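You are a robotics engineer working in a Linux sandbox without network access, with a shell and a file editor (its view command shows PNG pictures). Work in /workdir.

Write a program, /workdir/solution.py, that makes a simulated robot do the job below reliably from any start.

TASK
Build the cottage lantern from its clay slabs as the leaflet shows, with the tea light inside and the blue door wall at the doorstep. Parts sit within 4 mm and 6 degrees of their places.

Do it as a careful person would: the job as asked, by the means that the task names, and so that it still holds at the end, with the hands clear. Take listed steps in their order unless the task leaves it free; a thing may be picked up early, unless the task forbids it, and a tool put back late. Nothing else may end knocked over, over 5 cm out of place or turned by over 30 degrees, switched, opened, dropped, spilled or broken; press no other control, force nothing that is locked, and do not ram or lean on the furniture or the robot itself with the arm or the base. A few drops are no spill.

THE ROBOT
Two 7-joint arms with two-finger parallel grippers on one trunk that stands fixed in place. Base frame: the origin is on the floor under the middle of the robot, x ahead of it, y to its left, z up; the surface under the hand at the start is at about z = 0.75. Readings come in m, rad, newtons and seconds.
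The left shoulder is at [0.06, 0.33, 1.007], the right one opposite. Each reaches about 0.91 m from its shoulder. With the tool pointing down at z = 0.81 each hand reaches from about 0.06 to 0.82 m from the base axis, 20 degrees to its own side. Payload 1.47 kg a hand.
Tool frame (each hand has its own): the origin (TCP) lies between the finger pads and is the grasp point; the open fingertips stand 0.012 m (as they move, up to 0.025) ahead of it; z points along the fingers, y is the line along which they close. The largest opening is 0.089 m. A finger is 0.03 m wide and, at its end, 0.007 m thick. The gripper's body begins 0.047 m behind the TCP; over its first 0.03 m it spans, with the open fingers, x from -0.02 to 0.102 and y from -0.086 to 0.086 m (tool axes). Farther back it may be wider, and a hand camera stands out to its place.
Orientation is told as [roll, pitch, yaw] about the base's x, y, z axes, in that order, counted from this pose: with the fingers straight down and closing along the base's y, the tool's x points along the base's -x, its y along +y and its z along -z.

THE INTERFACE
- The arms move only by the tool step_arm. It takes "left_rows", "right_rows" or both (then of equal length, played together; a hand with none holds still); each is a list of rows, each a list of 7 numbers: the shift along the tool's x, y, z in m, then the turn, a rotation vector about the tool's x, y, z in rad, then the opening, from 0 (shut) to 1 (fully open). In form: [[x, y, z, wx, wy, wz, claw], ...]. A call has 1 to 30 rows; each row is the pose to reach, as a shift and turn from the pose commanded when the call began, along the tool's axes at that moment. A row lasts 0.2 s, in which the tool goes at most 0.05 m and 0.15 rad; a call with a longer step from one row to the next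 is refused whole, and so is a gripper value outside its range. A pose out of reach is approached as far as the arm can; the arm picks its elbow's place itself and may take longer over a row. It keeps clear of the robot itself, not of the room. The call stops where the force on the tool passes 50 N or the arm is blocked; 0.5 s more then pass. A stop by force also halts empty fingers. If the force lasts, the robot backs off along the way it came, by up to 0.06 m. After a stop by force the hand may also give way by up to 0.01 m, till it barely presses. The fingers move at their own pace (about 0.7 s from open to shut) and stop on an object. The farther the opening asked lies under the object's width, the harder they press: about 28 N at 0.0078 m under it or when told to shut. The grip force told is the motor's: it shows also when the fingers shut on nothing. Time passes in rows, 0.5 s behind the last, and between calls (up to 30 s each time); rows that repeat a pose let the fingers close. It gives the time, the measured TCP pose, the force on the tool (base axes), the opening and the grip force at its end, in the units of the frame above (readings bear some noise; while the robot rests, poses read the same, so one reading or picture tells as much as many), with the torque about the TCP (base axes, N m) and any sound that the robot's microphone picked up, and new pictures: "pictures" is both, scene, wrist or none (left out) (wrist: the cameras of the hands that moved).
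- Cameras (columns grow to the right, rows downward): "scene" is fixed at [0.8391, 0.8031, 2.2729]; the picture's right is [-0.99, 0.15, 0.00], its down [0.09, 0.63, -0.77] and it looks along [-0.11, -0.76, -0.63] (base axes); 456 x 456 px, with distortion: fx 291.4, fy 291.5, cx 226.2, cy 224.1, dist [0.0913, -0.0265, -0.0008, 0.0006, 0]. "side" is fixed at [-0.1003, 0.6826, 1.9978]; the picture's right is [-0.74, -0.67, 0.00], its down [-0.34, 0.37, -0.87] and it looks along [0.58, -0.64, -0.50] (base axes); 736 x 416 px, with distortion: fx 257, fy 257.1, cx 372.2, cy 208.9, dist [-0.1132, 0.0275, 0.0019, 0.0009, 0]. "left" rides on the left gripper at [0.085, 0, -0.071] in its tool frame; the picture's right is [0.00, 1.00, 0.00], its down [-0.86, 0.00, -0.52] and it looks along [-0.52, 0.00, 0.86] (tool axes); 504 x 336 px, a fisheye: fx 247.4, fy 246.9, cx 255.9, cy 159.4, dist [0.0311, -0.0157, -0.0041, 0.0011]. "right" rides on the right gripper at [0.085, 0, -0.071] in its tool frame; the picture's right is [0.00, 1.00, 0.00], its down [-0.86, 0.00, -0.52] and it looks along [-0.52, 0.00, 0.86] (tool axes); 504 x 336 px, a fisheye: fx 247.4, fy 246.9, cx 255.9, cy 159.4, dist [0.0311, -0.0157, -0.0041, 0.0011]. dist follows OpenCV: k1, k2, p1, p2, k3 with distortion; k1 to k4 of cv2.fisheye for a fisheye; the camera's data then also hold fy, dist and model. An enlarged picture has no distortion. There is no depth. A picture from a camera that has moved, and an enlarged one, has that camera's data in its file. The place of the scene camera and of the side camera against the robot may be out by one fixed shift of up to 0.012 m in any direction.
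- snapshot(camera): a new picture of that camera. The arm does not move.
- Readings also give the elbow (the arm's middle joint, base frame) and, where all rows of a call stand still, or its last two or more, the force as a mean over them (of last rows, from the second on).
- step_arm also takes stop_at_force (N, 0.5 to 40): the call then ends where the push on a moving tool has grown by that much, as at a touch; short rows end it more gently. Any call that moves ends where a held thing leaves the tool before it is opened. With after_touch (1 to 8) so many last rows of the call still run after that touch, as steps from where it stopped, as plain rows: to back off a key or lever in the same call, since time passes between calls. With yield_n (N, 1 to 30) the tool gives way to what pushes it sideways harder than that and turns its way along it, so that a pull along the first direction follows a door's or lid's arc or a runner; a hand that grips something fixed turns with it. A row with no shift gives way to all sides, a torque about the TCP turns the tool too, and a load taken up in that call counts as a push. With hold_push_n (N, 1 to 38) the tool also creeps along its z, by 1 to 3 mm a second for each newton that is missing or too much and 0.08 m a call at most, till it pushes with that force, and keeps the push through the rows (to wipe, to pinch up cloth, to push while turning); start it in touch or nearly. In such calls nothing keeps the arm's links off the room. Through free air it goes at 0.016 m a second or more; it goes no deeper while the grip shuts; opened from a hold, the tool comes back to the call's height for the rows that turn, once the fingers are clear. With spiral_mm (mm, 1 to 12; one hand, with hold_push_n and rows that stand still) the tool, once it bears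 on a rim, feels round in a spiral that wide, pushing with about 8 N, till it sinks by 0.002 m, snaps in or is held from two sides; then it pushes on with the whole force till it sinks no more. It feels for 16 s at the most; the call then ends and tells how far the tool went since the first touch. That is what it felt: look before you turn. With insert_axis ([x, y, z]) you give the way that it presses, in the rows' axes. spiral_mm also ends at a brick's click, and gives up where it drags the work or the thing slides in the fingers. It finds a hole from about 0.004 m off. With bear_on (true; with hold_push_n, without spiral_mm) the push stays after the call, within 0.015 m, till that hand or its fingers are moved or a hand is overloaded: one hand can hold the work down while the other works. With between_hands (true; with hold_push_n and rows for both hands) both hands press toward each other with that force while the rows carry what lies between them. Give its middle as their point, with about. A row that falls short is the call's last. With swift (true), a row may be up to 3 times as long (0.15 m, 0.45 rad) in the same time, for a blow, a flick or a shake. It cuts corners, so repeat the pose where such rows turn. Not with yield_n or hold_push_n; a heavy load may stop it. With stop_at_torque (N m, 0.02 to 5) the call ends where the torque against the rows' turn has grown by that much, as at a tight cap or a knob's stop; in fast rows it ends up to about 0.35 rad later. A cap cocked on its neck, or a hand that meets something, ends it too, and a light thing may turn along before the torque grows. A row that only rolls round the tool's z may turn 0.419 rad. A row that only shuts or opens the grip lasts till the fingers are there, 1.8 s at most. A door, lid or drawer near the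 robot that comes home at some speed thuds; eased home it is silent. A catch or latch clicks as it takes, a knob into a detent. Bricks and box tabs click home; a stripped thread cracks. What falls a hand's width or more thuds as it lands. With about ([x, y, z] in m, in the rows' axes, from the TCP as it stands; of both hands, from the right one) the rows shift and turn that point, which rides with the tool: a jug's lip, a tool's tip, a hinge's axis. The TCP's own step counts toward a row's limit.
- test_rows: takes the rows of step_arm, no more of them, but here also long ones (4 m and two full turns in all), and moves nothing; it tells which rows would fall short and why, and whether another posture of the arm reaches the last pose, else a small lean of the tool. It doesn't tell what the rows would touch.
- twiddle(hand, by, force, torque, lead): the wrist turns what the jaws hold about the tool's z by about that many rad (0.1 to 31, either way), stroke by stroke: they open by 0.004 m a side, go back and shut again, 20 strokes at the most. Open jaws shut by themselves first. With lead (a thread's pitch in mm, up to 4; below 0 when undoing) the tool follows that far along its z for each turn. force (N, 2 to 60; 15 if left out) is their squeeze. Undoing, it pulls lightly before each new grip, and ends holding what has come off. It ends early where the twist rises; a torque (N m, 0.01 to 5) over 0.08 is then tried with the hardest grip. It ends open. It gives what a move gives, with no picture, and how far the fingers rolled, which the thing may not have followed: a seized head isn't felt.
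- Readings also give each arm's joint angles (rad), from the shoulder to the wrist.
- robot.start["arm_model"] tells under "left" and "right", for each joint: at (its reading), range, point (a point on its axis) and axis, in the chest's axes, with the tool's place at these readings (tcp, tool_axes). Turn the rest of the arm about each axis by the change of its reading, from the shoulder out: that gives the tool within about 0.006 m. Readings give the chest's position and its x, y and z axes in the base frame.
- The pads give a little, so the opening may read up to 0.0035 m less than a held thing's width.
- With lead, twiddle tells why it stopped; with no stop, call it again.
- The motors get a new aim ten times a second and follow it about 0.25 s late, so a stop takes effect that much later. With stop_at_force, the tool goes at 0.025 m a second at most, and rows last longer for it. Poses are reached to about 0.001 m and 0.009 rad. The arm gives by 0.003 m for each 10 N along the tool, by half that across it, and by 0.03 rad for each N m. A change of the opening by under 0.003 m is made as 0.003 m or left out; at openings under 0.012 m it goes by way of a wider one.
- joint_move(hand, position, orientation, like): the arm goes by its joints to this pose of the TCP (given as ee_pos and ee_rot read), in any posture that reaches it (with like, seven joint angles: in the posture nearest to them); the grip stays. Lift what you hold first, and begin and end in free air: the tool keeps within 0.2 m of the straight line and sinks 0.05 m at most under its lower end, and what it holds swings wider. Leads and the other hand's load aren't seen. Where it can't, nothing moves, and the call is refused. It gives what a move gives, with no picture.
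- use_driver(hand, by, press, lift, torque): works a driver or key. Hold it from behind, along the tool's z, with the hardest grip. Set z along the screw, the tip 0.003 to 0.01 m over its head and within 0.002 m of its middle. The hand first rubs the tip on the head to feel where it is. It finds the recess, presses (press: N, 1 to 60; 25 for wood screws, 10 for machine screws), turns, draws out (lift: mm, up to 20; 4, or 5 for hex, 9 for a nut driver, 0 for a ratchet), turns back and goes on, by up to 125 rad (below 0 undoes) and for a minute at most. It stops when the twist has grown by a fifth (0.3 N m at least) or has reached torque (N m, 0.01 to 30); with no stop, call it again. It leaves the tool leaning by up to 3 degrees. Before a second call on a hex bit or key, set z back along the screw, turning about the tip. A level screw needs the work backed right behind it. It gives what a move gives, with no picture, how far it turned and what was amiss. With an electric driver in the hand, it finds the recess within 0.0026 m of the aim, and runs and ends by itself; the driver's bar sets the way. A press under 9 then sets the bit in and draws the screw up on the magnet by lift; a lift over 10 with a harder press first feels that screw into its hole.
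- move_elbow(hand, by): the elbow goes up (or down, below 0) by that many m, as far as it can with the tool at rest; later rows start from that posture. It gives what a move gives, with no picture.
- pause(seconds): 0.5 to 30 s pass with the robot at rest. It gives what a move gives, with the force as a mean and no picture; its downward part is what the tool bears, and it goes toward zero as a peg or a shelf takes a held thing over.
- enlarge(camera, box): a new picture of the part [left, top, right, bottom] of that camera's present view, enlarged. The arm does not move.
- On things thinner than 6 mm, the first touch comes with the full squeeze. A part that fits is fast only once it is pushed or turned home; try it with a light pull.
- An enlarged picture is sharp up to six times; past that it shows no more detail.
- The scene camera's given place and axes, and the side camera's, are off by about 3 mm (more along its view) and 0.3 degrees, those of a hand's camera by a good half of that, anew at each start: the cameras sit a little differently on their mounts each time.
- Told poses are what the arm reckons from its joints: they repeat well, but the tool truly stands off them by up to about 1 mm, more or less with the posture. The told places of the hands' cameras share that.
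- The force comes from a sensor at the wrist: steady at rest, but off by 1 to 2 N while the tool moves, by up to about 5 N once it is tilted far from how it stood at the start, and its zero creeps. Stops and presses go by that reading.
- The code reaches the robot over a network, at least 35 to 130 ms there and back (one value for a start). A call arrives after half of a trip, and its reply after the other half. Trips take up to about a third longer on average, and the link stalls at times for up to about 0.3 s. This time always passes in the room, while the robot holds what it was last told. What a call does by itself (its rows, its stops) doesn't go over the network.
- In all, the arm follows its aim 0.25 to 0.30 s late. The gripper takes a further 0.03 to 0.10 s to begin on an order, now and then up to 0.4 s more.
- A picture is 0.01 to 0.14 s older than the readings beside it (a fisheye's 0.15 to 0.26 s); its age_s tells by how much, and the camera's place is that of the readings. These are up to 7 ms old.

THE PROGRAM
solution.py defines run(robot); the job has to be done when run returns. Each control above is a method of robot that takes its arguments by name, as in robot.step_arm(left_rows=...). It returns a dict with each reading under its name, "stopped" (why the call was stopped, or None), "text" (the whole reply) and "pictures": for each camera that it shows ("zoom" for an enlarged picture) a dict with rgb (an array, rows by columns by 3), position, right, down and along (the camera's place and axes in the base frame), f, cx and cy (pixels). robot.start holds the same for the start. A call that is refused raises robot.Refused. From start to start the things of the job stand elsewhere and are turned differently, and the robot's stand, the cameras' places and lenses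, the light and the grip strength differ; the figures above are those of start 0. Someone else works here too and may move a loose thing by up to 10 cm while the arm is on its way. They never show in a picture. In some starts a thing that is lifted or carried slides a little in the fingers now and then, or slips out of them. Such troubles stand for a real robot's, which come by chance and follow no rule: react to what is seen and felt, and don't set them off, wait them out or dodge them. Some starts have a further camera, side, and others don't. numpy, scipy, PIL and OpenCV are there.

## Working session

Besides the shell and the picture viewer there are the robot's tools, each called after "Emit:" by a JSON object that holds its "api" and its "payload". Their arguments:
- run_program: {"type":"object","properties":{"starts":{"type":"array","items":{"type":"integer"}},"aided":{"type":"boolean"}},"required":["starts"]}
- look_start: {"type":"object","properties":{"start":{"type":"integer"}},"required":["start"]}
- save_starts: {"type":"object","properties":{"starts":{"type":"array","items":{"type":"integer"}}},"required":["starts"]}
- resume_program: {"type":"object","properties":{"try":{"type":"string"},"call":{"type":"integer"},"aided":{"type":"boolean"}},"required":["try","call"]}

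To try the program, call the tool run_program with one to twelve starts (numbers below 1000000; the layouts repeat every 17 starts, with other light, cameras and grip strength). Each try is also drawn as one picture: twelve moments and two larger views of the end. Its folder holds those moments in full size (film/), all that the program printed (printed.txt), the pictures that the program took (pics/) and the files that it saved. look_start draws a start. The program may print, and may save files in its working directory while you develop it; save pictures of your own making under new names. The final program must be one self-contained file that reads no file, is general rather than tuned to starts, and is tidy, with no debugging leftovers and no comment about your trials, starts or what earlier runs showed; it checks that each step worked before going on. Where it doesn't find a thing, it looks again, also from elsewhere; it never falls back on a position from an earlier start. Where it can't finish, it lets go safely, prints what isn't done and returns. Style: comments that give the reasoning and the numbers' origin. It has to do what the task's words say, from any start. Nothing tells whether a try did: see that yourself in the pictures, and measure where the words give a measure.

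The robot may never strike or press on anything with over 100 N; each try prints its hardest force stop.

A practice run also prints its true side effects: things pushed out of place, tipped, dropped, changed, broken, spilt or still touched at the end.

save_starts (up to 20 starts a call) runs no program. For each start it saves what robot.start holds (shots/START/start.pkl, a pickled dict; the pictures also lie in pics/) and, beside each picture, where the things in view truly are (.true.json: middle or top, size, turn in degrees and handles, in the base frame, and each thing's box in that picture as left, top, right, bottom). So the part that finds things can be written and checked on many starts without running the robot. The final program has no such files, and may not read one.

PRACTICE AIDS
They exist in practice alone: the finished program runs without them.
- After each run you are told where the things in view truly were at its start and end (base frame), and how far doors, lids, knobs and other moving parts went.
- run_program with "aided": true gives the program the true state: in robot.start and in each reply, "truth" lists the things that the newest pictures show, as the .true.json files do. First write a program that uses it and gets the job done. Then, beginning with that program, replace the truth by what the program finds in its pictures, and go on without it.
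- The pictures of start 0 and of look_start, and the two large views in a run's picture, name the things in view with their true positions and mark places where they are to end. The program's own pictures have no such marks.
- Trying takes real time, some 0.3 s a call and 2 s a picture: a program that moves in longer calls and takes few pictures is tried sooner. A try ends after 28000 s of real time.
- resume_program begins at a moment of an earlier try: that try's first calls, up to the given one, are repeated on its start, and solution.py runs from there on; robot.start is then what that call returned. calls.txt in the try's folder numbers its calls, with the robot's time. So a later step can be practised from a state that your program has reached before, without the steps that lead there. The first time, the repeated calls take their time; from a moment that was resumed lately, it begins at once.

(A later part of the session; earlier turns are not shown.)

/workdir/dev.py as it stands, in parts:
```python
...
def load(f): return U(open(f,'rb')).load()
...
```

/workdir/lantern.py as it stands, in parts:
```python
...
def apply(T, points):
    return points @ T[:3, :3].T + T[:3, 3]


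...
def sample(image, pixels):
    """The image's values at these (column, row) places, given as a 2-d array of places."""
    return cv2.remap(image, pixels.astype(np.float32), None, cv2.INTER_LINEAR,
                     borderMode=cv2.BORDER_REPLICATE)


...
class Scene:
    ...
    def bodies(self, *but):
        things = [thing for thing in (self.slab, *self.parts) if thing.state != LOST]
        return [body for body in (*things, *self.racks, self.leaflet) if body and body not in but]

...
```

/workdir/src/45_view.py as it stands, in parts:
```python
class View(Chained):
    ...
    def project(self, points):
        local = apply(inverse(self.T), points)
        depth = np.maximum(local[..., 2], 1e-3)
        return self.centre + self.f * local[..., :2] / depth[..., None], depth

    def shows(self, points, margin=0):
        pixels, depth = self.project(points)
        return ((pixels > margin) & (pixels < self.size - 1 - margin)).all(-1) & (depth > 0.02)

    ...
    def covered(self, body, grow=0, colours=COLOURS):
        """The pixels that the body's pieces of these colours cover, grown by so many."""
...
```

```bash
cd /workdir; cat src/60_arm.py; cat src/40_fit.py
```

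```text
# ------------------------------------------------------------------ one arm

DOWN = pose(np.diag([-1.0, 1, -1]))   # the tool's axes at roll = pitch = yaw = 0
FULL_WIDTH = 0.0888                   # the opening that claw = 1 gives
MOUNT = frame(np.array([-0.52, 0, 0.86]), Y, (0.085, 0, -0.071))   # a hand's camera, as specified
MOUNT_SLACK = [.4, .4, .4, .15, .15, .15]   # what it may be out by once it is calibrated
STRETCH = 0.640                       # shoulder to wrist; the arm's model gives 0.649 at most


class Trouble(Exception):
    """A move or a check failed; the caller looks again and tries anew."""


class Blocked(Trouble):
    """A trouble that may come again if the same hold is tried at the same place."""


def camera_pose(picture):
    axes = np.column_stack([picture[name] for name in ("right", "down", "along")])
    return pose(Rotation.from_matrix(axes).as_matrix(), picture["position"])


def between(a, b, stride, swing=0.12):
    """Poses from a (left out) to b, no more than stride (m) and swing (rad) apart.
    A row may go 0.05 m and 0.15 rad."""
    way, spin = b[:3, 3] - a[:3, 3], rotvec(inverse(a) @ b)
    count = int(max(norm(way) / stride, norm(spin) / swing)) + 1
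    return [shift(way * k / count) @ a @ turn(spin * k / count) for k in range(1, count + 1)]


class Kinematics:
    """The arm's joints as robot.start tells them. All methods take many postures at once."""

    def __init__(self, start, side):
        model = start["arm_model"][side]
        chest = pose(np.transpose(start["chest axes"]), start["chest position"])
        self.zero, self.range = np.array(model["at"]), np.array(model["range"])
        self.pivots = apply(chest, np.array(model["point"]))
        self.axes = unit(np.array(model["axis"]) @ chest[:3, :3].T)
        self.tool = chest @ pose(np.transpose(model["tool_axes"]), model["tcp"])
        self.shoulder = self.pivots[0]
        self.twists = np.zeros((7, 4, 4))
        self.twists[:, :3, :3] = np.cross(np.eye(3), self.axes[:, None])
        self.twists[:, :3, 3] = np.cross(self.pivots, self.axes)

    def forward(self, q):
        """The tool's poses, and each joint's pivot and axis."""
        T, pivots, axes = np.tile(np.eye(4), (len(q), 1, 1)), [], []
        for twist, pivot, axis, angle in zip(self.twists, self.pivots, self.axes, (q - self.zero).T):
            pivots.append(T[:, :3, :3] @ pivot + T[:, :3, 3])
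            axes.append(T[:, :3, :3] @ axis)
            angle = angle[:, None, None]
            T = T @ (np.eye(4) + np.sin(angle) * twist + (1 - np.cos(angle)) * (twist @ twist))
        return T @ self.tool, np.stack(pivots, 1), np.stack(axes, 1)

    def wrist(self, poses):
        """Roughly where the wrist is: 0.247 m up the tool, then 0.076 m toward the shoulder."""
        z = poses[..., :3, 2]
        back = poses[..., :3, 3] - 0.247 * z
        aside = self.shoulder + 0.2 * Z - back
        return back + 0.076 * unit(aside - z * (aside * z).sum(-1, keepdims=True))

    def solve(self, poses):
        """Postures with the elbow up for these poses, and whether each is safely in range.
        Damped least squares, in which a radian counts as 0.3 m, about the hand's length."""
        poses = np.asarray(poses)
        out = self.wrist(poses) - self.shoulder
        q = np.tile([0, 0.3, 0, 1.6, 0, 1.2, 0], (len(poses), 1))
        q[:, 0] = np.arctan2(out[:, 1], out[:, 0]) * self.axes[0, 2]
        free = np.array([1, 1, 0, 1, 1, 1, 1])   # the third joint would swing the elbow aside
        for attempt in range(24):
            T, pivots, axes = self.forward(q)
            spin = Rotation.from_matrix(poses[:, :3, :3] @ T[:, :3, :3].transpose(0, 2, 1)).as_rotvec()
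            error = np.c_[poses[:, :3, 3] - T[:, :3, 3], 0.3 * spin]
            if attempt < 2:
                q[:, 6] += (spin * axes[:, 6]).sum(1)
                continue
            if norm(error).max() < 0.1 * MM:
                break
            J = np.concatenate([np.cross(axes, T[:, None, :3, 3] - pivots), 0.3 * axes], 2) * free[:, None]
            step = np.linalg.solve(J @ J.transpose(0, 2, 1) + 2e-4 * np.eye(7), J @ error[..., None])[..., 0]
            q += step / np.maximum(1, np.abs(step).max(1, keepdims=True) / 0.35)
            q[:, :6] = np.clip(q[:, :6], self.range[:6, 0] + 0.15, self.range[:6, 1] - 0.15)
        q[:, 6] = (q[:, 6] + np.pi) % (2 * np.pi) - np.pi
        # The robot puts its elbow elsewhere, which shifts the last joint: keep it off its ends.
        return q, ((norm(error) < MM) & (np.abs(q[:, 6]) < self.range[6, 1] - 0.2)
                   & (norm(pivots[:, 5] - self.shoulder) < STRETCH))


class Arm:
    """One arm with its hand and camera, commanded by poses in the base frame."""

    def __init__(self, robot, side):
        self.robot, self.side = robot, side
        self.joints = Kinematics(robot.start, side)
        self.outward = np.sign(self.joints.shoulder[1])
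        # Before the board's near corner, out of the other hand's way.
        self.home = shift([0.36, 0.48 * self.outward, 1.08]) @ turn(np.pi * Z) @ DOWN
        self.hand = Link(np.eye(4))     # the tool's pose; a held part hangs on this link
        self.opening = FULL_WIDTH       # the opening asked for
        self.held = self.pinch = None   # the part in the hand, and its width there
        self.failures = []              # the poses that it was bound for when it was blocked
        self._read(robot.start)
        self.aim = self.T               # the pose last commanded; the tool rests within 1 mm of it
        self.lens = robot.start["pictures"][side]
        self.mount, self.biases = MOUNT, []
        self.wood = None

    @property
    def T(self):
        return self.hand.T

    @property
    def grip(self):
        """The held part's pose in the tool's axes."""
        return inverse(self.T) @ self.held.T

    def _read(self, reply):
        axes = Rotation.from_euler("xyz", reply[self.side + "_ee_rot"]).as_matrix()
        self.hand.T = pose(axes, reply[self.side + "_ee_pos"]) @ DOWN
        self.q = np.array(reply[self.side + "_joint angles"])
        self.width = reply[self.side + "_width"]

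    def strain(self, poses):
        """What speaks against poses: a nearly straight or folded arm, an arm that passes within
        0.2 m of the trunk's axis, or an earlier failure close by."""
        shoulder = self.joints.shoulder
        out = self.joints.wrist(poses) - shoulder
        share = np.clip(-(out[..., :2] @ shoulder[:2]) / norm(out[..., :2]) ** 2, 0, 1)
        possible = ((norm(out) < STRETCH + 0.005) & (norm(out) > 0.2)
                    & (norm(shoulder[:2] + share[..., None] * out[..., :2]) > 0.2))
        cost = np.where(possible, (np.maximum(norm(out) - 0.58, 0) / 0.05) ** 2, np.inf)
        for T in self.failures:
            alike = (poses[..., :3, :3] * T[:3, :3]).sum((-1, -2)) > 1 + 2 * np.cos(20 * DEG)
            cost += 3 * alike * (norm(poses[..., :3, 3] - T[:3, 3]) < 0.03)
        return cost

    def _rows(self, poses):
        steps = [inverse(self.aim) @ T for T in poses]
        claw = min(1.0, self.opening / FULL_WIDTH)
        return {self.side + "_rows": [[*map(float, (*T[:3, 3], *rotvec(T), claw))] for T in steps]}

    def follow(self, poses, **options):
        """Go through the poses, a row each, and rest a row so that pictures are sharp.

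        Returns why the robot stopped, or None. Calls are cut at 22 rows, where the turn
        since the call's start is still under half a circle.
        """
        poses = [*poses, poses[-1]]
        for first in range(0, len(poses), 22):
            part = poses[first:first + 22]
            try:
                reply = self.robot.step_arm(**self._rows(part), **options)
            except self.robot.Refused as refusal:
                return str(refusal)
            self._read(reply)
            way = [T for a, b in zip([self.aim, *part], part) for T in between(a, b, 0.3 * MM)]
            self.aim = min(way, key=lambda T: norm((T - self.T)[:3, 3])) if reply["stopped"] else part[-1]
            apart, turned = offset(self.aim, self.T)
            if apart > 5 * MM or turned > 3 * DEG:
                self.aim = self.T
                return reply["stopped"] or "out of reach"
            if reply["stopped"]:
                return reply["stopped"]
        return None

    def go(self, T, stride=0.03, **options):
        return self.follow(between(self.aim, T, stride), **options)

    def check_hold(self):
        """The pads give by up to 3.5 mm; fingers that have shut further have lost the part."""
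        if self.held and self.width < self.pinch - 4.5 * MM:
            part, self.held = self.held, None
            part.set(LOST, part.T)
            raise Trouble(f"the {part.kind} has slipped out of the fingers")

    def insist(self, stopped):
        """Go on only if a move has run to its end, with the load still in the hand."""
        self.check_hold()
        if stopped:
            raise Blocked(f"the {self.side} arm stopped: {stopped}")

    def swing(self, T, q, halvings=3):
        """Go to a pose by the joints, for a change of posture. The robot may refuse a long
        swing with a load; then the same way is gone in halves, and at last by rows."""
        R = (T @ DOWN)[:3, :3]
        yaw = np.arctan2(R[1, 0], R[0, 0])
        R = turn(-yaw * Z)[:3, :3] @ R
        angles = np.array([np.arctan2(-R[1, 2], R[1, 1]), np.arctan2(-R[2, 0], R[0, 0]), yaw])
        try:
            reply = self.robot.joint_move(hand=self.side, position=T[:3, 3].tolist(),
                                          orientation=angles.tolist(), like=q.tolist())
        except self.robot.Refused:
            if not halvings:
                return self.go(T)
            middle = (self.q + q) / 2
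            halfway = self.joints.forward(middle[None])[0][0]
            return self.swing(halfway, middle, halvings - 1) or self.swing(T, q, halvings - 1)
        self._read(reply)
        self.aim = self.T if reply["stopped"] else T
        return reply["stopped"]

    def open(self, width):
        if width != self.opening:
            self.opening = width
            self.follow([self.aim])

    def facing(self, eye, target, right):
        """The tool's pose that puts the camera at eye, with target in the picture's upper
        half (15 degrees over its axis), where the fingers hide nothing."""
        return frame(target - eye, right, eye) @ turn(-15 * DEG * X) @ inverse(self.mount)

    def picture(self, points):
        """An enlarged picture of as much of these points as the hand's camera sees."""
        palm_edge = apply(self.T, np.array([35, 0, -46]) * MM)
        lens, local = self.lens, apply(inverse(self.T @ self.mount), np.vstack([points, palm_edge]))
        angle = np.arctan2(norm(local[:, :2]), local[:, 2])
        radius = lens["f"] * angle * np.polyval([*lens["dist"][::-1], 1], np.minimum(angle, 1.2) ** 2)
        pixels = [lens["cx"], lens["cy"]] + radius[:, None] * unit(local[:, :2])
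        size = np.array(lens["rgb"].shape[1::-1])
        low, high = np.clip([pixels[:-1].min(0), pixels[:-1].max(0)], 0, [size[0], pixels[-1, 1]])
        half = np.maximum((high - low) / 2, size[0] / 12)   # sharp up to six times
        middle = np.clip((low + high) / 2, half, size - half)
        box = [int(round(v)) for v in (*(middle - half), *(middle + half))]
        return self.robot.enlarge(camera=self.side, box=box)["pictures"]["zoom"]

    def view(self, points):
        """The picture with its camera's chain. The joints' reckoning is out by up to 1 mm."""
        picture = self.picture(points)
        # A picture tells its pose with less noise than the readings have, but with an error of
        # about 1 mm that is fixed in the base's axes: their mean difference gives that.
        told, expected = camera_pose(picture), self.T @ MOUNT
        self.biases.append([(told - expected)[:3, 3], rotvec(told @ inverse(expected))])
        place, spin = np.mean(self.biases, 0)
        self.hand.T = pose((turn(-spin) @ told)[:3, :3], told[:3, 3] - place) @ inverse(MOUNT)
        tool = Link(self.T, [.4, .4, .4, .07, .07, .07])
        return View(picture, [tool, Link(self.mount, MOUNT_SLACK)],
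                    hand_bodies(self.T, self.width), self.wood)

    def calibrate(self):
        """The camera sits a few millimetres off its told place. The open fingers, whose places
        are known, show by how much. Their edges lie close together, so the fit is started from
        all round, and the one that bears out most of them is kept."""
        view = View(self.picture(apply(self.T, np.array(box(0.018, 0.06, (-0.02, 0.016))))), [MOUNT])
        *fingers, palm = hand_bodies(np.eye(4), self.width)
        best = 0
        for start in itertools.product((-4, -2, 0, 2, 4), (-3, 0, 3), (-4, 0, 4)):
            mount = Link(MOUNT, [2.5, 2.5, 2.5, .03, .03, .03])
            mount.T, view.chain = shift(np.array(start) * MM) @ MOUNT, [mount]
            fit(fingers, [view], [palm], cameras=True)
            support = sum(finger.support for finger in fingers)
            if support > best:
                best, self.mount = support, mount.T


# ------------------------------------------------------------------ fitting shapes to edges

class Link:
    """One pose in a chain of poses. slack is how far a fit may move it, as standard
    deviations along (mm) and about (degrees) its own x, y and z; without it, it stays."""

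    def __init__(self, T, slack=None):
        self.reset(T, slack)

    def reset(self, T, slack=None):
        self.T, self.first = T.copy(), T.copy()
        self.slack = None if slack is None else np.array(slack) * np.repeat([MM, DEG], 3)

    def moved(self):
        change = inverse(self.first) @ self.T
        return np.r_[change[:3, 3], rotvec(change)]


class Chained:
    """Something whose pose is the product of a chain of links."""

    def __init__(self, chain):
        self.chain = [link if isinstance(link, Link) else Link(link) for link in chain]

    @property
    def T(self):
        return reduce(np.matmul, [link.T for link in self.chain])


class Body(Chained):
    def __init__(self, shape, *chain):
        super().__init__(chain)
        self.shape = shape
        self.support = 0.0   # after a fit: the share of its edges that the pictures bear out
        self.seen = 0.0      # after a fit: the length of its edges that were in view

    @property
    def proof(self):
        """Half of: the length of edge that the pictures bear out, less the length that they don't."""
        return self.seen * (self.support - 0.5)


def hidden(points, eye, bodies):
    """Which points one of the bodies hides from the eye."""
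    result = np.zeros(len(points), bool)
    ways, ranges = unit(points - eye), norm(points - eye)
    for body in bodies:
        T, shape = body.T, body.shape
        middle = apply(T, shape.middle) - eye
        near = (~result & (norm(np.cross(ways, middle)) < shape.radius)
                & (ranges > norm(middle) - shape.radius))
        if near.any():
            back = inverse(T)
            result[near] = shape.hides(apply(back, points[near]), apply(back, eye))
    return result


class Trace:
    """A body's visible edges in one view, with the picture's nearest edges across each."""

    MOST = 260   # samples: more would only repeat one another

    def __init__(self, body, view, bodies, reach):
        self.body, self.view = body, view
        shape, T, eye = body.shape, body.T, view.T[:3, 3]
        to_eye = unit(apply(inverse(T), eye) - shape.edges)
        facing = np.array([(shape.left * to_eye).sum(1), (shape.right * to_eye).sum(1)])
        outline = facing[0] * facing[1] < 0
        bend = (shape.left * shape.right).sum(1)
        crease = (facing.min(0) > 0.05) & (bend < 0.6)
        wanted = np.where(shape.is_rim, facing[0] > 0.1, outline | crease)
        index = np.flatnonzero(wanted & view.shows(apply(T, shape.edges), 4))
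        in_view, index = len(index), index[:2 * self.MOST]
        tangent = unit(np.cross(shape.left[index], shape.right[index]))
        bisector = unit(shape.left[index] + shape.right[index])
        outward = unit(np.cross(tangent, to_eye[index]))
        outward *= np.sign((outward * bisector).sum(1) + 1e-9)[:, None]
        # A rounded edge shows inside the sharp corner: go to its arc's middle, then outward.
        radius, outline = shape.rounding[index, None], outline[index]
        points = (shape.edges[index] - radius * bisector / np.sqrt((1 + bend[index, None]) / 2)
                  + radius * np.where(outline[:, None], outward, bisector))
        lifted = shape.edges[index] + 0.15 * MM * (bisector + to_eye[index])
        keep = ~hidden(apply(T, lifted), eye, bodies) & (np.abs((tangent * to_eye[index]).sum(1)) < 0.97)
        self.length = keep.sum() * shape.edge_spacing * in_view / max(len(index), 1)
        keep = np.flatnonzero(keep)[:self.MOST]
        self.index, self.points, self.outline = index[keep], points[keep], outline[keep]
        if len(keep):
            self._search(tangent[keep], outward[keep], reach)

    def _search(self, tangent, outward, reach):
        view, T = self.view, self.body.T
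        self.pixels, depth = view.project(apply(T, self.points))
        along = unit(view.project(apply(T, self.points + MM * tangent))[0] - self.pixels)
        self.across = along[:, ::-1] * [1, -1]
        out = view.project(apply(T, self.points + MM * outward))[0] - self.pixels
        self.across *= np.sign((self.across * out).sum(1) + 1e-9)[:, None]
        self.scale = depth / view.f   # metres a pixel
        span = int(np.clip(2.5 * reach / np.median(self.scale), 5, 60))
        steps = np.arange(-span - 2, span + 3)
        grid = self.pixels[:, None] + steps[None, :, None] * self.across[:, None]
        profile = sum(sample(view.smooth, grid + k * along[:, None]) for k in (-2, 0, 2)) / 3
        slope = norm(profile[:, 2:] - profile[:, :-2])
        before, here, after = slope[:, :-2], slope[:, 1:-1], slope[:, 2:]
        # Ratios make an edge as strong in shade as in light. Hue counts double, since shadows
        # draw edges in brightness alone.
        ratio = np.log((profile[:, 3:-1] + 30) / (profile[:, 1:-3] + 30))
        step = ((2 * ratio - ratio.mean(2, keepdims=True)) ** 2).mean(2)
        strength = np.where((here > before) & (here >= after), step / (step + FAINT ** 2), 0)
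        spot = steps[2:-2] + (before - after) / (2 * (before - 2 * here + after) - 1e-9)
        # Of several edges, prefer one with the body's colour inside and, at its outline, not outside.
        if view.evidence is not None:
            own = view.evidence_at(grid, self.body.shape.edge_colours[self.index, None])
            fitting = (1.5 + own[:, :-4]) * (2.5 - own[:, 4:] * self.outline[:, None]) * (strength > 0.3)
            strength *= np.where(fitting > 0, fitting / (fitting.max(1, keepdims=True) + 1e-9), 0.5)
        best = np.argsort(-strength * np.exp(-(steps[2:-2] / span) ** 2), axis=1)[:, :5]
        self.strength = np.take_along_axis(strength, best, 1)
        self.spots = np.take_along_axis(spot, best, 1)

    def match(self, width):
        """Each sample's way to its likeliest edge (m), and how sure that edge is."""
        points = apply(self.body.T, self.points)
        offset = ((self.view.project(points)[0] - self.pixels) * self.across).sum(1)
        gaps = (self.spots - offset[:, None]) * self.scale[:, None]
        spread = np.hypot(width, 0.6 * self.scale)[:, None]
        likely = self.strength * np.exp(-0.5 * (gaps / spread) ** 2)
        best = likely.argmax(1)[:, None]
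        return points, np.take_along_axis(gaps, best, 1)[:, 0], np.take_along_axis(likely, best, 1)[:, 0]

    def equations(self, width, columns):
        """Weighted rows of the linearised fit: how each free link moves each sample."""
        points, gaps, likely = self.match(width)
        camera = self.view.T
        local = apply(inverse(camera), points)
        pull = np.c_[self.across, -(self.across * local[:, :2]).sum(1) / local[:, 2]] @ camera[:3, :3].T
        rows = np.zeros((len(points), 6 * len(columns)))
        for sign, chain in ((1, self.body.chain), (-1, self.view.chain)):
            T = np.eye(4)
            for link in chain:
                T = T @ link.T
                if link in columns:
                    twist = np.cross(points - T[:3, 3], pull)
                    rows[:, columns[link]] += sign * np.c_[pull @ T[:3, :3], twist @ T[:3, :3]]
        # Errors are alike along about 15 mm of an edge, so samples nearer than that share a vote.
        votes = min(1.0, self.length / (15 * MM) / len(points))
        error = np.hypot(np.hypot(0.1 * MM, 0.3 * self.scale), 0.3 * width)
        weight = np.sqrt(votes * np.where(self.outline, 1, 0.5) * likely / (likely + 0.15)) / error
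        # Blur and glare swell or shrink a whole outline by up to 0.2 mm, which must not pass for
        # a change of distance: take out the share of the equations that such a swelling explains.
        system, swelling = np.c_[rows, gaps] * weight[:, None], weight * self.outline * 0.2 * MM
        size = swelling @ swelling + 1e-12
        system -= np.outer(swelling, swelling @ system) * (1 - (1 + size) ** -0.5) / size
        return system[:, :-1], system[:, -1]


def fit(bodies, views, others=(), reach=1.5 * MM, cameras=False):
    """Move the bodies' free links, and with cameras the views', till the edges agree.

    The others only hide. reach is about how far off the bodies may be at first; the search
    narrows from there.
    """
    items = [*bodies, *views] if cameras else bodies
    links = list(dict.fromkeys(link for item in items for link in item.chain if link.slack is not None))
    columns = {link: slice(6 * k, 6 * k + 6) for k, link in enumerate(links)}
    prior = np.concatenate([link.slack for link in links]) ** -2.0
    for width in np.geomspace(reach, 0.35 * MM, 2 + int(reach > MM) + int(reach > 2.5 * MM)):
        traces = [Trace(body, view, [*bodies, *others, *view.hiders], width)
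                  for body in bodies for view in views]
        traces = [trace for trace in traces if len(trace.points)]
        for narrowing in (1, 0.8, 0.6, 0.5):
            normal = np.diag(prior)
            right = -prior * np.concatenate([link.moved() for link in links])
            for trace in traces:
                rows, gaps = trace.equations(width * narrowing, columns)
                normal, right = normal + rows.T @ rows, right + rows.T @ gaps
            step = np.linalg.solve(normal, right)
            for link, column in columns.items():
                link.T = link.T @ shift(step[column][:3]) @ turn(step[column][3:])
    for body in bodies:
        own = [trace for trace in traces if trace.body is body]
        body.seen = sum(trace.length for trace in own)
        body.support = sum(trace.length * trace.match(0.3 * MM)[2].mean() for trace in own) / (body.seen + 1e-9)
    return traces
```

```bash
cd /workdir; cat src/80_job.py
```

```text
# ------------------------------------------------------------------ moving through free air

class Mover:
    """Plans and makes one arm's way to a pose, clear of the things and the other hand."""

    MARGIN = 0.02   # for moves by the joints, whose path is known only roughly

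    def __init__(self, scene, arm, other):
        self.arm, self.scene = arm, scene
        bodies = [*scene.bodies(arm.held), Body(hand_shape(round(other.width / MM)), other.T)]
        self.room = Room(bodies, scene.ground)
        self.solids = [(np.eye(4), hand_boxes(arm.width, arm.width))]
        if arm.held:
            self.solids.append((arm.grip, arm.held.shape.bounds[None]))

    def clearance(self, T):
        return min(self.room.around(T @ at, boxes) for at, boxes in self.solids)

    def aloft(self, T):
        """Whether the pose is in free air, and higher than a post (92 mm) on the board (10 mm),
        wherever someone may have put one."""
        lowest = min(apply(T @ at, box_corners(boxes))[:, 2].min() for at, boxes in self.solids)
        return lowest > TABLE_HEIGHT + 0.102 + self.MARGIN and self.clearance(T) > self.MARGIN

    def gates(self, T):
        """Poses in free air above this one, as (height, pose, posture). Where the arm can't
        reach straight up, they lie toward the shoulder."""
        inward = unit((self.arm.joints.shoulder - T[:3, 3]) * [1, 1, 0])
        least, gates = min(2 * MM, 0.8 * self.clearance(T)), []
        for height in (0, 0.03, 0.06, 0.10, 0.15, 0.21):
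            poses = [shift(height * (Z + pull * inward)) @ T for pull in (0, 0.3, 0.7, 1.2)]
            q, solved = self.arm.joints.solve(poses)
            gates += [(height, poses[k], q[k]) for k in np.flatnonzero(solved)[:1] if self.aloft(poses[k])
                      and all(self.clearance(step) >= least for step in between(T, poses[k], 0.02))]
        return gates

    def can_swing(self, first, last):
        poses, pivots, _ = self.arm.joints.forward(np.linspace(first, last, 24))
        return all(self.aloft(T) and self.room.round_forearm(joints) > self.MARGIN
                   for T, joints in zip(poses[1:-1], pivots[1:-1]))

    def leap(self, T):
        """Up, across by the joints, and down. Returns whether there was such a way."""
        arm = self.arm
        starts = [(0, arm.T, arm.q)] * int(self.aloft(arm.T)) + [gate for gate in self.gates(arm.T) if gate[0]]
        for start, end in sorted(itertools.product(starts, self.gates(T)), key=lambda pair: pair[0][0] + pair[1][0]):
            if self.can_swing(start[2], end[2]):
                if start[0]:
                    arm.insist(arm.go(start[1]))
                arm.insist(arm.swing(end[1], end[2]))
                if end[0]:
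                    arm.insist(arm.go(T, 0.02))
                return True
        return False

    def travel(self, T):
        arm = self.arm
        apart, turned = offset(arm.T, T)
        way = between(arm.aim, T, 0.015)
        if apart < 0.05 and turned < 0.3 and all(self.clearance(step) > 5 * MM for step in way):
            return arm.insist(arm.follow(way))
        if not self.aloft(arm.T) and not self.gates(arm.T):   # hemmed in: feel the way out
            arm.go(shift(BACK * Z) @ arm.aim if arm.held else arm.aim @ shift(-BACK * Z), stop_at_force=TOUCH)
        # If no single swing is free, two may be, by way of the middle of the arm's range.
        hub = shift([0.45, 0.22 * arm.outward, 1.1]) @ turn(np.pi * Z) @ DOWN
        if not (self.leap(T) or self.leap(hub) and self.leap(T)):
            raise Blocked(f"the {arm.side} hand has no free way")


# ------------------------------------------------------------------ the job

TOUCH = 5   # newtons; the force reading is off by 1 to 2 N while the tool moves
EASING = BACK * np.array([0.05, 0.12, 0.22, 0.36, 0.55, 0.78, 1])   # a gentle start from a part
# Where a part that catches at its entry is tried next. The joints have about 0.6 mm of play a
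# side, so spots that are 1.2 mm apart leave no gap.
NUDGES = 1.2 * MM * np.array([(0, 0), (0, 0), (1, 0), (-1, 0), (0, 1), (0, -1), (1, 1), (-1, -1), (1, -1), (-1, 1)])


def surroundings(shape, T, margin):
    return apply(T, np.array(box(*(shape.bounds + [-margin, margin]))))


def borne_out(body):
    """Whether a close look shows the thing. Shade may spoil its colour, so the edges decide."""
    return body.support * np.sqrt(max(body.colour + 0.6, 0) / 1.6) > 0.3


class Job:
    """The work itself: surveying, taking and setting down, and what is done after a trouble."""

    def __init__(self, robot):
        self.arms = [Arm(robot, side) for side in ("right", "left")]
        self.scene = Scene()
        self.surveys = 0

    def other(self, arm):
        return next(other for other in self.arms if other is not arm)

    def travel(self, arm, T):
        Mover(self.scene, arm, self.other(arm)).travel(T)

    def go_home(self, arm):
        if offset(arm.T, arm.home)[0] > 0.02:
            self.travel(arm, arm.home)

    def look(self, arm, points, hiders=()):
        view = arm.view(points)
        other = self.other(arm)
        view.hiders += [*hand_bodies(other.T, other.width), *hiders]
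        return self.scene.read(view) if arm.wood is not None else view

    # -------------------------------------------------------------- surveying

    def overview(self, arm):
        """Four pictures of this arm's half of the bench: two from its near side, two from
        above its far side, each from 0.4 m up, where it takes in about 0.4 by 0.6 m. Each
        further survey looks from a little elsewhere."""
        first = arm.wood is None
        self.go_home(self.other(arm))
        if not arm.held:
            arm.open(FULL_WIDTH)
        if first:   # looking ahead at 45 degrees, the camera has the bright board behind the dark fingers
            eye = np.array([0.5, 0.12 * arm.outward, 1.12])
            self.travel(arm, arm.facing(eye, eye + X - Z, -Y))
            arm.calibrate()
        across = {-1: (-0.2, -0.45, -0.33, -0.08), 1: (0.05, 0.3, 0.4, 0.17)}[arm.outward]
        mount, views = Link(arm.mount, MOUNT_SLACK), []
        for y, (x, z, ahead) in zip(across, [(0.45, 1.14, 0.62)] * 2 + [(0.64, 1.17, 0.52)] * 2):
            target = np.array([ahead, y, TABLE_HEIGHT])
            eye = np.array([x, y, z]) + CHANCE.uniform(-1, 1, 3) * [0.02, 0.05, 0] * min(self.surveys, 1)
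            self.travel(arm, arm.facing(eye, target, -Y))
            load = [Body(arm.held.shape, arm.held.T)] if arm.held else []
            views.append(self.look(arm, target + np.array(box(0.19, 0.3, 0)), load))
            views[-1].chain[1] = mount   # one error for all the pictures of a camera
        if first:
            arm.wood = wood_tone(views)
            for view in views:
                view.wood = arm.wood
                self.scene.read(view)
        return views

    def survey(self):
        """Look at the whole bench, and bring all that is known about it up to date."""
        views = [view for arm in self.arms for view in self.overview(arm)]
        self.surveys += 1
        self.scene.take_stock(views)

    def inspect(self, part):
        """Fit a loose part to two pictures that the nearer hand takes from 0.24 m over it."""
        middle = apply(part.T, part.shape.middle)
        arm = min(self.arms, key=lambda arm: norm(middle - arm.joints.shoulder))
        self.go_home(self.other(arm))
        ahead, views = unit((middle - arm.joints.shoulder) * [1, 1, 0]), []
        for aside in (-0.06, 0.06):
            eye = middle + 0.24 * Z - 0.05 * ahead + aside * np.cross(ahead, Z)
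            self.travel(arm, arm.facing(eye, middle, np.cross(ahead, Z)))
            views.append(self.look(arm, surroundings(part.shape, part.T, 0.015)))
        self.scene.check(part, views)

    # -------------------------------------------------------------- taking and setting down

    def take(self, leg):
        """Look at the part from 0.06 m before the grip, feel the way in, shut, check the width,
        and lift it, or have the other hand let go of it."""
        arm, part, scene, giver = leg.arm, leg.part, self.scene, self.other(leg.arm)
        if giver.held is not part:
            self.go_home(giver)
        planned = part.T @ leg.hold
        arm.open(leg.opening)
        self.travel(arm, planned @ shift(-BACK * Z))
        body = scene.refit(part, part.T, [self.look(arm, surroundings(part.shape, part.T, 0.015))])
        if not (borne_out(body) or part.state == HELD and body.support > 0.5):
            self.let_go() if part.state == HELD else part.set(LOST)
            raise Trouble(f"the {part.kind} isn't where it was")
        T = scene.settled(part.shape, body.T) if part.state == LOOSE else body.T
        tool = T @ leg.hold
        apart, turned = offset(planned, tool)
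        if part.state == LOOSE:
            scene.lay(part, T)
        if apart > 6 * MM or turned > 8 * DEG:   # the hold has to be chosen anew
            if part.state == HELD:
                part.set(HELD, giver.hand, np.eye(4), inverse(giver.T) @ T)
            return
        arm.insist(arm.go(tool @ shift(-0.045 * Z)))
        near = tool @ shift(-6 * MM * Z)
        arm.follow(between(arm.aim, near, 5 * MM) + between(near, tool, 2 * MM), stop_at_force=TOUCH)
        miss = apply(inverse(arm.T), tool[:3, 3])
        if norm(miss) > 3 * MM:
            self.withdraw(arm)
            raise Blocked(f"the fingers met something on their way to the {part.kind}")
        arm.open(0)
        if not -4 * MM < arm.width - leg.width < 2 * MM:   # the pads give by up to 3.5 mm
            arm.open(leg.opening)
            self.withdraw(arm)
            raise Blocked(f"the fingers didn't close on the {part.kind}")
        arm.held, arm.pinch = part, leg.width
        part.set(HELD, arm.hand, np.eye(4), shift(miss * [1, 0, 1]) @ inverse(leg.hold))
        if giver.held is part:
            giver.held = None
            giver.open(giver.pinch + 12 * MM)
            self.withdraw(giver)
            self.go_home(giver)
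        else:
            arm.insist(arm.follow([shift(height * Z) @ arm.aim for height in EASING]))

    def withdraw(self, arm):
        arm.insist(arm.follow([arm.aim @ shift(-back * Z) for back in EASING]))

    def hand_over(self, leg):
        giver = self.other(leg.arm)
        self.go_home(leg.arm)
        self.travel(giver, leg.pose @ inverse(giver.grip))
        self.take(leg)

    def set_down(self, leg, place):
        """Lower the held part into its place, or without one onto the board, and let go."""
        arm, part, scene = leg.arm, leg.part, self.scene
        same = inverse(scene.goal(place)) @ leg.pose if place else None
        entry = place.entry - same[2, 3] if place else 0

        def seat():
            return scene.goal(place) @ same if place else leg.pose

        def aim(height):
            return shift(height * Z) @ seat() @ inverse(arm.grip)

        def as_planned():
            """Look, and tell whether the part and the house are still about as the plan has them."""
            wanted = [apply(part.T, part.shape.hull), surroundings(part.shape, seat(), 0.025)]
            view = self.look(arm, np.vstack(wanted))
            scene.follow_slide(part, view)
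            scene.line_up(view, part)
            apart, turned = offset(planned, aim(0))
            return apart < 8 * MM and turned < 6 * DEG

        self.go_home(self.other(arm))
        planned = aim(0)
        self.travel(arm, aim(entry + HOVER))
        if not as_planned():
            return
        for nudge in NUDGES:
            # The errors cancel only over a short way, so look again from 4 mm over the entry.
            for _ in range(3):
                arm.go(aim(entry + 4 * MM), 5 * MM, stop_at_force=TOUCH)
                arm.check_hold()
                if not as_planned():
                    return arm.insist(arm.go(shift(HOVER * Z) @ arm.aim, 0.01))
                if norm((aim(0) - arm.T)[:2, 3]) < 1.5 * MM:
                    break
            if self.lower(arm, aim(0), seat()[:3, :2] @ nudge, entry):
                break
        else:
            arm.insist(arm.go(aim(entry + HOVER), 0.01))
            if place:
                self.let_go()   # a new grip, from level ground, is better known than this one
            raise Blocked(f"the {part.kind} doesn't go down")
        arm.held = None
        if place:
            scene.put_in(part, place)
        else:
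            scene.lay(part, leg.pose)
        arm.open(leg.opening)
        self.withdraw(arm)
        if place:
            self.check_seat(arm, part)

    def lower(self, arm, seated, nudge, entry):
        """Go down toward the tool's pose seated, till the part bears on something. Returns
        whether that is its seat: it is, if the part is well past its entry and no higher than
        an unseen slide in the fingers explains."""
        for _ in range(4):
            heights = [arm.aim[2, 3] - seated[2, 3]]
            while heights[-1] > -4 * MM:
                # Slowly wherever a touch is to be expected: the arm stops 0.3 s late.
                heights.append(heights[-1] - (4 * MM if 8 * MM < heights[-1] < entry - 5 * MM else 1.5 * MM))
            arm.follow([shift(height * Z + nudge) @ seated for height in heights], stop_at_force=TOUCH)
            arm.check_hold()
            height = arm.T[2, 3] - seated[2, 3]
            if height < np.clip(entry / 2, 4 * MM, 8 * MM):
                return True
            if height > entry - 3 * MM:
                break
        return False

    def check_seat(self, arm, part):
        """Look whether the part is in its place. If it clearly fits better higher up or
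        askew, it counts as loose again."""
        scene, place = self.scene, part.place
        view = self.look(arm, surroundings(part.shape, part.T, 0.03))
        scene.line_up(view)
        finds = [scene.fitted(part, shift(share * place.entry * Z) @ part.T, [view], 3 * MM) for share in (0, 0.5, 1)]
        best = max(finds, key=lambda body: body.proof)
        if not borne_out(best):
            part.set(LOST, part.T)
            raise Trouble(f"the {part.kind} hasn't stayed in its place")
        if best.proof > part.proof + 15 * MM and not scene.sits_in(place, best.T):
            scene.lay(part, best.T)

    # -------------------------------------------------------------- the whole

    def make(self, leg, place=None):
        """Carry out one leg of a route. If it is blocked, later routes will shun it."""
        try:
            if leg.action == "take":
                self.take(leg)
            elif leg.action == "hand over":
                self.hand_over(leg)
            else:
                self.set_down(leg, place if leg.action == "place" else None)
        except Blocked:
            leg.arm.failures.append(leg.pose @ leg.hold)
            raise

    def proceed(self, places):
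        """Make the next move toward filling one of these places. Returns whether there was one."""
        for place in places:
            leg = next_leg(self.scene, self.arms, place)
            if leg.action:
                self.make(leg, place)
                return True
        return False

    def advance(self, places):
        """Proceed. If no move is found, the survey may have misjudged how the parts lie, so they
        are looked at from close by; if that doesn't help, something may be in the way."""
        if self.proceed(places):
            return
        self.let_go()
        kinds = sorted({place.kind for place in places})
        wanted = [part for part in self.scene.loose() if part.kind in kinds]
        for part in wanted:
            self.inspect(part)
        if not self.proceed(places):
            for part in wanted[:1]:
                self.make_room(part)
            raise Trouble(f"no way is found to get the {' or the '.join(kinds)} into place")

    def make_room(self, part):
        """Set the nearest loose neighbour aside, if it is within 0.04 m."""
        def distance(other):
            return Room([other], self.scene.ground).around(part.T, part.shape.bounds[None], 0.05)

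        for other in sorted(self.scene.loose(), key=distance):
            if other is not part and distance(other) < 0.04:
                leg = Planner(self.scene, self.arms, other).way_out()
                if leg.action:
                    self.make(leg)
                    return self.let_go()

    def let_go(self):
        """Set down what the hands hold, on a free spot."""
        for arm in self.arms:
            leg = Planner(self.scene, self.arms, arm.held).way_out() if arm.held else Leg()
            if leg.action:
                self.make(leg)

    def build(self):
        """Work through the leaflet. The bench is surveyed at first, after any trouble, and when
        all seems done. 30 moves or 8 troubles without a further part in its place end the work."""
        scene, stale = self.scene, True
        most = moves = troubles = 0
        while (stale or scene.open_places()) and moves < 30 and troubles < 8:
            moves += 1
            try:
                if stale:
                    self.survey()
                    stale = False
                else:
                    self.advance(scene.open_places())
                    stale = not scene.open_places()
            except Exception as trouble:   # a refused call or a fit that breaks down is a trouble too
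                print("Looking again:", trouble)
                troubles, stale = troubles + 1, True
            if len(scene.placed()) > most:
                most, moves, troubles = len(scene.placed()), 0, 0

    def leave(self):
        """Empty the hands, take them clear, and tell how far the work has got."""
        for _ in range(3):
            try:
                self.let_go()
                if not any(arm.held for arm in self.arms):
                    for arm in self.arms:
                        self.go_home(arm)
                    break
            except Exception as trouble:
                print("While leaving:", trouble)
        missing = [place.kind for step in self.scene.steps for place in step if not place.part]
        print("Not done, not in place: " + ", ".join(missing) if missing else "The lantern is built.")


def run(robot):
    job = Job(robot)
    job.build()
    job.leave()
```

View /workdir/v/a.png

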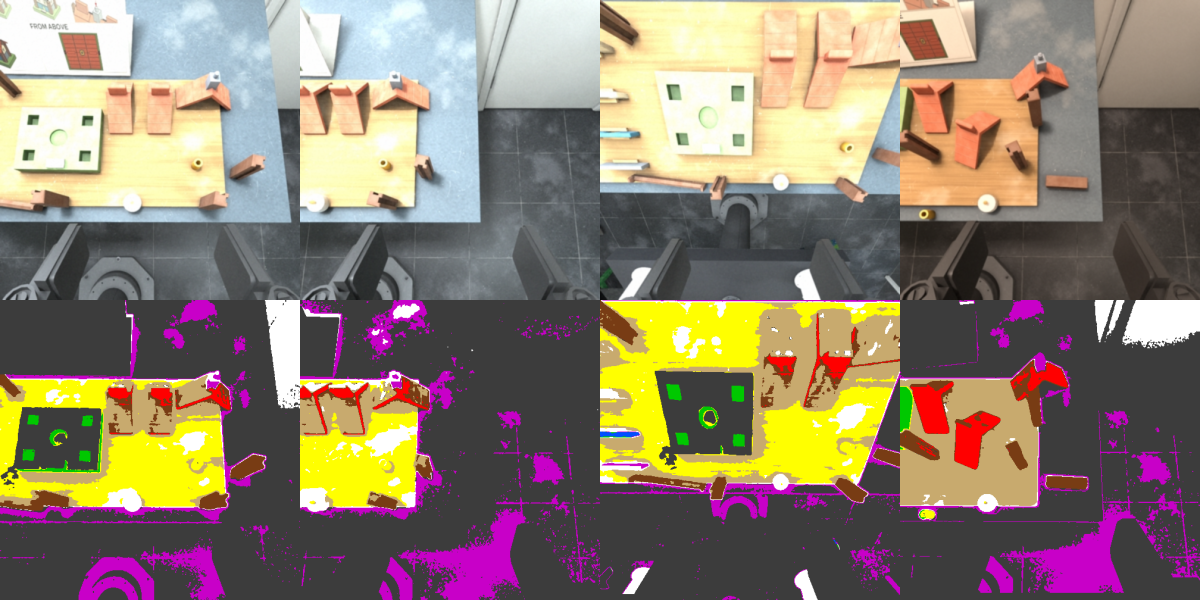

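```bash
cd /workdir; cat > t44.py <<'E'
"""board and table pixel values by geometry, per view, for some replays"""
from dev import *
for r in sys.argv[1:]:
    _,views=load(f'v/sv_{r}.pkl');sc=load(f'v/sc_{r}.pkl')
    print(r)
    for v in views:
        b=v.covered(sc.board)
        for o in [*sc.bodies(),*v.hiders]: b&=~v.covered(o,6)
        b=cv2.erode(b.astype('u1'),np.ones((9,9)))>0
        # table: just outside the board
        P=apply(sc.board.T,np.array([(x,y,0) for x in np.arange(-.15,.15,.004) for y in (*np.arange(.42,.5,.004),*-np.arange(.42,.5,.004))]))
        P=P[v.shows(P,3)];t=sample(v.smooth,v.project(P)[0][None])[0] if len(P) else np.zeros((1,3))
        px=v.smooth[b]
        print('  ',v.wood,'board',np.percentile(px,20,axis=0).round(),np.median(px,0).round(),np.percentile(px,90,axis=0).round(),'table',np.median(t,0).round(),'mean',v.smooth.mean().round(),'max',v.smooth.max((0,1)).round())
E
OMP_NUM_THREADS=1 python3 t44.py 022_start21 026_start8504 025_start1010 021_start8 020_start1
```

```text
022_start21
   [0.16 0.27 5.36] board [252. 211. 158.] [254. 249. 179.] [255. 255. 200.] table [168. 192. 208.] mean 174.0 max [255. 255. 255.]
   [0.16 0.27 5.36] board [249. 198. 154.] [254. 251. 184.] [255. 255. 209.] table [192. 219. 236.] mean 163.0 max [255. 255. 255.]
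   [0.16 0.27 5.36] board [252. 204. 155.] [254. 236. 178.] [255. 254. 201.] table [177. 201. 216.] mean 148.0 max [255. 255. 255.]
   [0.16 0.27 5.36] board [253. 215. 160.] [254. 242. 177.] [255. 254. 199.] table [160. 181. 197.] mean 168.0 max [255. 255. 255.]
   [0.22 0.35 5.13] board [213. 151. 108.] [229. 177. 122.] [244. 195. 141.] table [0. 0. 0.] mean 141.0 max [255. 255. 255.]
   [0.22 0.35 5.13] board [194. 154. 106.] [208. 166. 116.] [218. 180. 133.] table [137. 147. 155.] mean 122.0 max [249. 245. 244.]
   [0.22 0.35 5.13] board [206. 164. 113.] [222. 177. 123.] [239. 194. 138.] table [144. 154. 163.] mean 118.0 max [255. 255. 255.]
   [0.22 0.35 5.13] board [196. 155. 106.] [209. 165. 114.] [222. 181. 129.] table [124. 135. 144.] mean 119.0 max [252. 248. 249.]
026_start8504
   [0.25 0.38 5.01] board [196. 150.  99.] [206. 159. 106.] [215. 168. 119.] table [111. 117. 121.] mean 113.0 max [255. 249. 243.]
   [0.25 0.38 5.01] board [185. 142.  94.] [195. 150. 100.] [203. 159. 113.] table [115. 120. 124.] mean 92.0 max [240. 229. 223.]
   [0.25 0.38 5.01] board [180. 138.  92.] [194. 149. 100.] [202. 158. 112.] table [110. 114. 118.] mean 88.0 max [237. 226. 220.]
   [0.25 0.38 5.01] board [185. 142.  94.] [198. 152. 102.] [209. 164. 115.] table [104. 108. 112.] mean 107.0 max [242. 230. 225.]
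   [0.18 0.33 5.18] board [213. 176. 123.] [224. 185. 129.] [236. 200. 150.] table [0. 0. 0.] mean 142.0 max [255. 255. 255.]
   [0.18 0.33 5.18] board [209. 175. 124.] [225. 188. 135.] [236. 203. 156.] table [148. 165. 175.] mean 137.0 max [255. 255. 255.]
   [0.18 0.33 5.18] board [213. 177. 125.] [228. 190. 134.] [244. 206. 151.] table [147. 164. 175.] mean 124.0 max [255. 255. 255.]
   [0.18 0.33 5.18] board [204. 169. 118.] [216. 179. 126.] [230. 195. 142.] table [128. 146. 157.] mean 127.0 max [255. 255. 255.]
025_start1010
   [0.3  0.42 5.08] board [211. 154.  98.] [226. 165. 106.] [238. 175. 113.] table [123. 122. 121.] mean 146.0 max [255. 255. 255.]
   [0.3  0.42 5.08] board [199. 144.  92.] [211. 154.  98.] [220. 162. 105.] table [118. 118. 117.] mean 115.0 max [255. 243. 222.]
   [0.3  0.42 5.08] board [199. 144.  90.] [216. 157. 100.] [230. 169. 110.] table [123. 122. 122.] mean 117.0 max [255. 255. 254.]
   [0.3  0.42 5.08] board [233. 170. 108.] [247. 180. 115.] [255. 193. 126.] table [136. 138. 139.] mean 142.0 max [255. 255. 255.]
   [0.23 0.4  5.2 ] board [218. 172. 113.] [237. 187. 124.] [253. 206. 141.] table [153. 165. 168.] mean 164.0 max [255. 255. 255.]
   [0.23 0.4  5.2 ] board [225. 178. 117.] [243. 193. 127.] [254. 213. 146.] table [164. 175. 177.] mean 146.0 max [255. 255. 255.]
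   [0.23 0.4  5.2 ] board [251. 202. 133.] [254. 218. 144.] [255. 231. 156.] table [166. 179. 181.] mean 129.0 max [255. 255. 255.]
   [0.23 0.4  5.2 ] board [231. 181. 118.] [245. 194. 127.] [254. 212. 142.] table [137. 148. 152.] mean 146.0 max [255. 255. 255.]
021_start8
   [0.31 0.44 4.99] board [233. 167. 105.] [244. 177. 112.] [254. 191. 131.] table [140. 137. 132.] mean 112.0 max [255. 255. 234.]
   [0.31 0.44 4.99] board [187. 135.  83.] [196. 141.  88.] [206. 152. 103.] table [102.  99.  91.] mean 105.0 max [244. 218. 197.]
   [0.31 0.44 4.99] board [192. 138.  86.] [204. 147.  92.] [217. 159. 104.] table [93. 84. 81.] mean 107.0 max [255. 228. 206.]
   [0.31 0.44 4.99] board [201. 145.  90.] [214. 154.  96.] [225. 165. 109.] table [116. 113. 109.] mean 97.0 max [255. 239. 216.]
   [0.21 0.34 5.23] board [227. 182. 125.] [239. 192. 133.] [252. 211. 158.] table [167. 180. 190.] mean 148.0 max [255. 255. 255.]
   [0.21 0.34 5.23] board [216. 175. 122.] [232. 188. 133.] [246. 204. 154.] table [154. 166. 175.] mean 134.0 max [255. 255. 255.]
   [0.21 0.34 5.23] board [219. 177. 123.] [239. 193. 135.] [254. 208. 149.] table [155. 167. 176.] mean 121.0 max [255. 255. 255.]
   [0.21 0.34 5.23] board [230. 185. 129.] [246. 198. 138.] [255. 216. 154.] table [154. 168. 178.] mean 141.0 max [255. 255. 255.]
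020_start1
   [0.15 0.31 5.09] board [209. 177. 127.] [222. 190. 137.] [235. 206. 156.] table [142. 163. 177.] mean 125.0 max [255. 255. 255.]
   [0.15 0.31 5.09] board [195. 167. 119.] [207. 177. 128.] [220. 190. 143.] table [115. 135. 148.] mean 137.0 max [255. 255. 255.]
   [0.15 0.31 5.09] board [167. 142. 101.] [185. 158. 113.] [200. 173. 127.] table [105. 123. 135.] mean 120.0 max [243. 255. 255.]
   [0.15 0.31 5.09] board [191. 163. 116.] [202. 173. 125.] [214. 186. 142.] table [109. 127. 141.] mean 101.0 max [254. 255. 255.]
   [0.21 0.34 4.99] board [167. 134.  92.] [177. 142.  98.] [189. 155. 114.] table [0. 0. 0.] mean 127.0 max [232. 230. 230.]
   [0.21 0.34 4.99] board [164. 132.  92.] [178. 143. 101.] [192. 158. 116.] table [117. 128. 139.] mean 125.0 max [232. 229. 228.]
   [0.21 0.34 4.99] board [190. 152. 106.] [202. 163. 114.] [218. 178. 129.] table [115. 128. 139.] mean 121.0 max [252. 251. 253.]
   [0.21 0.34 4.99] board [180. 144. 100.] [192. 155. 108.] [214. 174. 125.] table [116. 129. 141.] mean 126.0 max [250. 248. 250.]
```

```bash
cd /workdir; ls runs/022_start21 | head; ls runs/022_start21/pics | head -30; cat runs/022_start21/printed.txt | cut -c1-200 | head -40; cat dev_sol.py
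```

```text
022scene.pkl
022stock.jpg
022stock.pkl
026r.jpg
026refit.pkl
034l.jpg
034line.pkl
036l.jpg
036line.pkl
040l.jpg
000_left.json
000_left.png
000_right.json
000_right.png
000_scene.json
000_scene.png
000_side.json
000_side.png
004_zoom.json
004_zoom.png
006_zoom.json
006_zoom.png
009_zoom.json
009_zoom.png
011_zoom.json
011_zoom.png
013_zoom.json
013_zoom.png
017_zoom.json
017_zoom.png
020_zoom.json
020_zoom.png
022_zoom.json
022_zoom.png
024_zoom.json
024_zoom.png
027_zoom.json
027_zoom.png
032_zoom.json
032_zoom.png
[50] Looking again: DROP post
[124] Looking again: no way is found to get the corner post into place
[143] Looking again: no way is found to get the corner post into place
[161] Looking again: no way is found to get the corner post into place
[179] Looking again: no way is found to get the corner post into place
[197] Looking again: no way is found to get the corner post into place
[215] Looking again: no way is found to get the corner post into place
[233] Looking again: no way is found to get the corner post into place
[251] Looking again: no way is found to get the corner post into place
[252] Not done, not in place: corner post, door wall, long grey wall, short grey wall, short grey wall, window wall, window wall, gable wall, gable wall, ridge beam, crested roof, crested roof, chimne
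calls 252 sim 493 real 393
import sys; sys.path.insert(0,'/workdir')
from wrap import run
```

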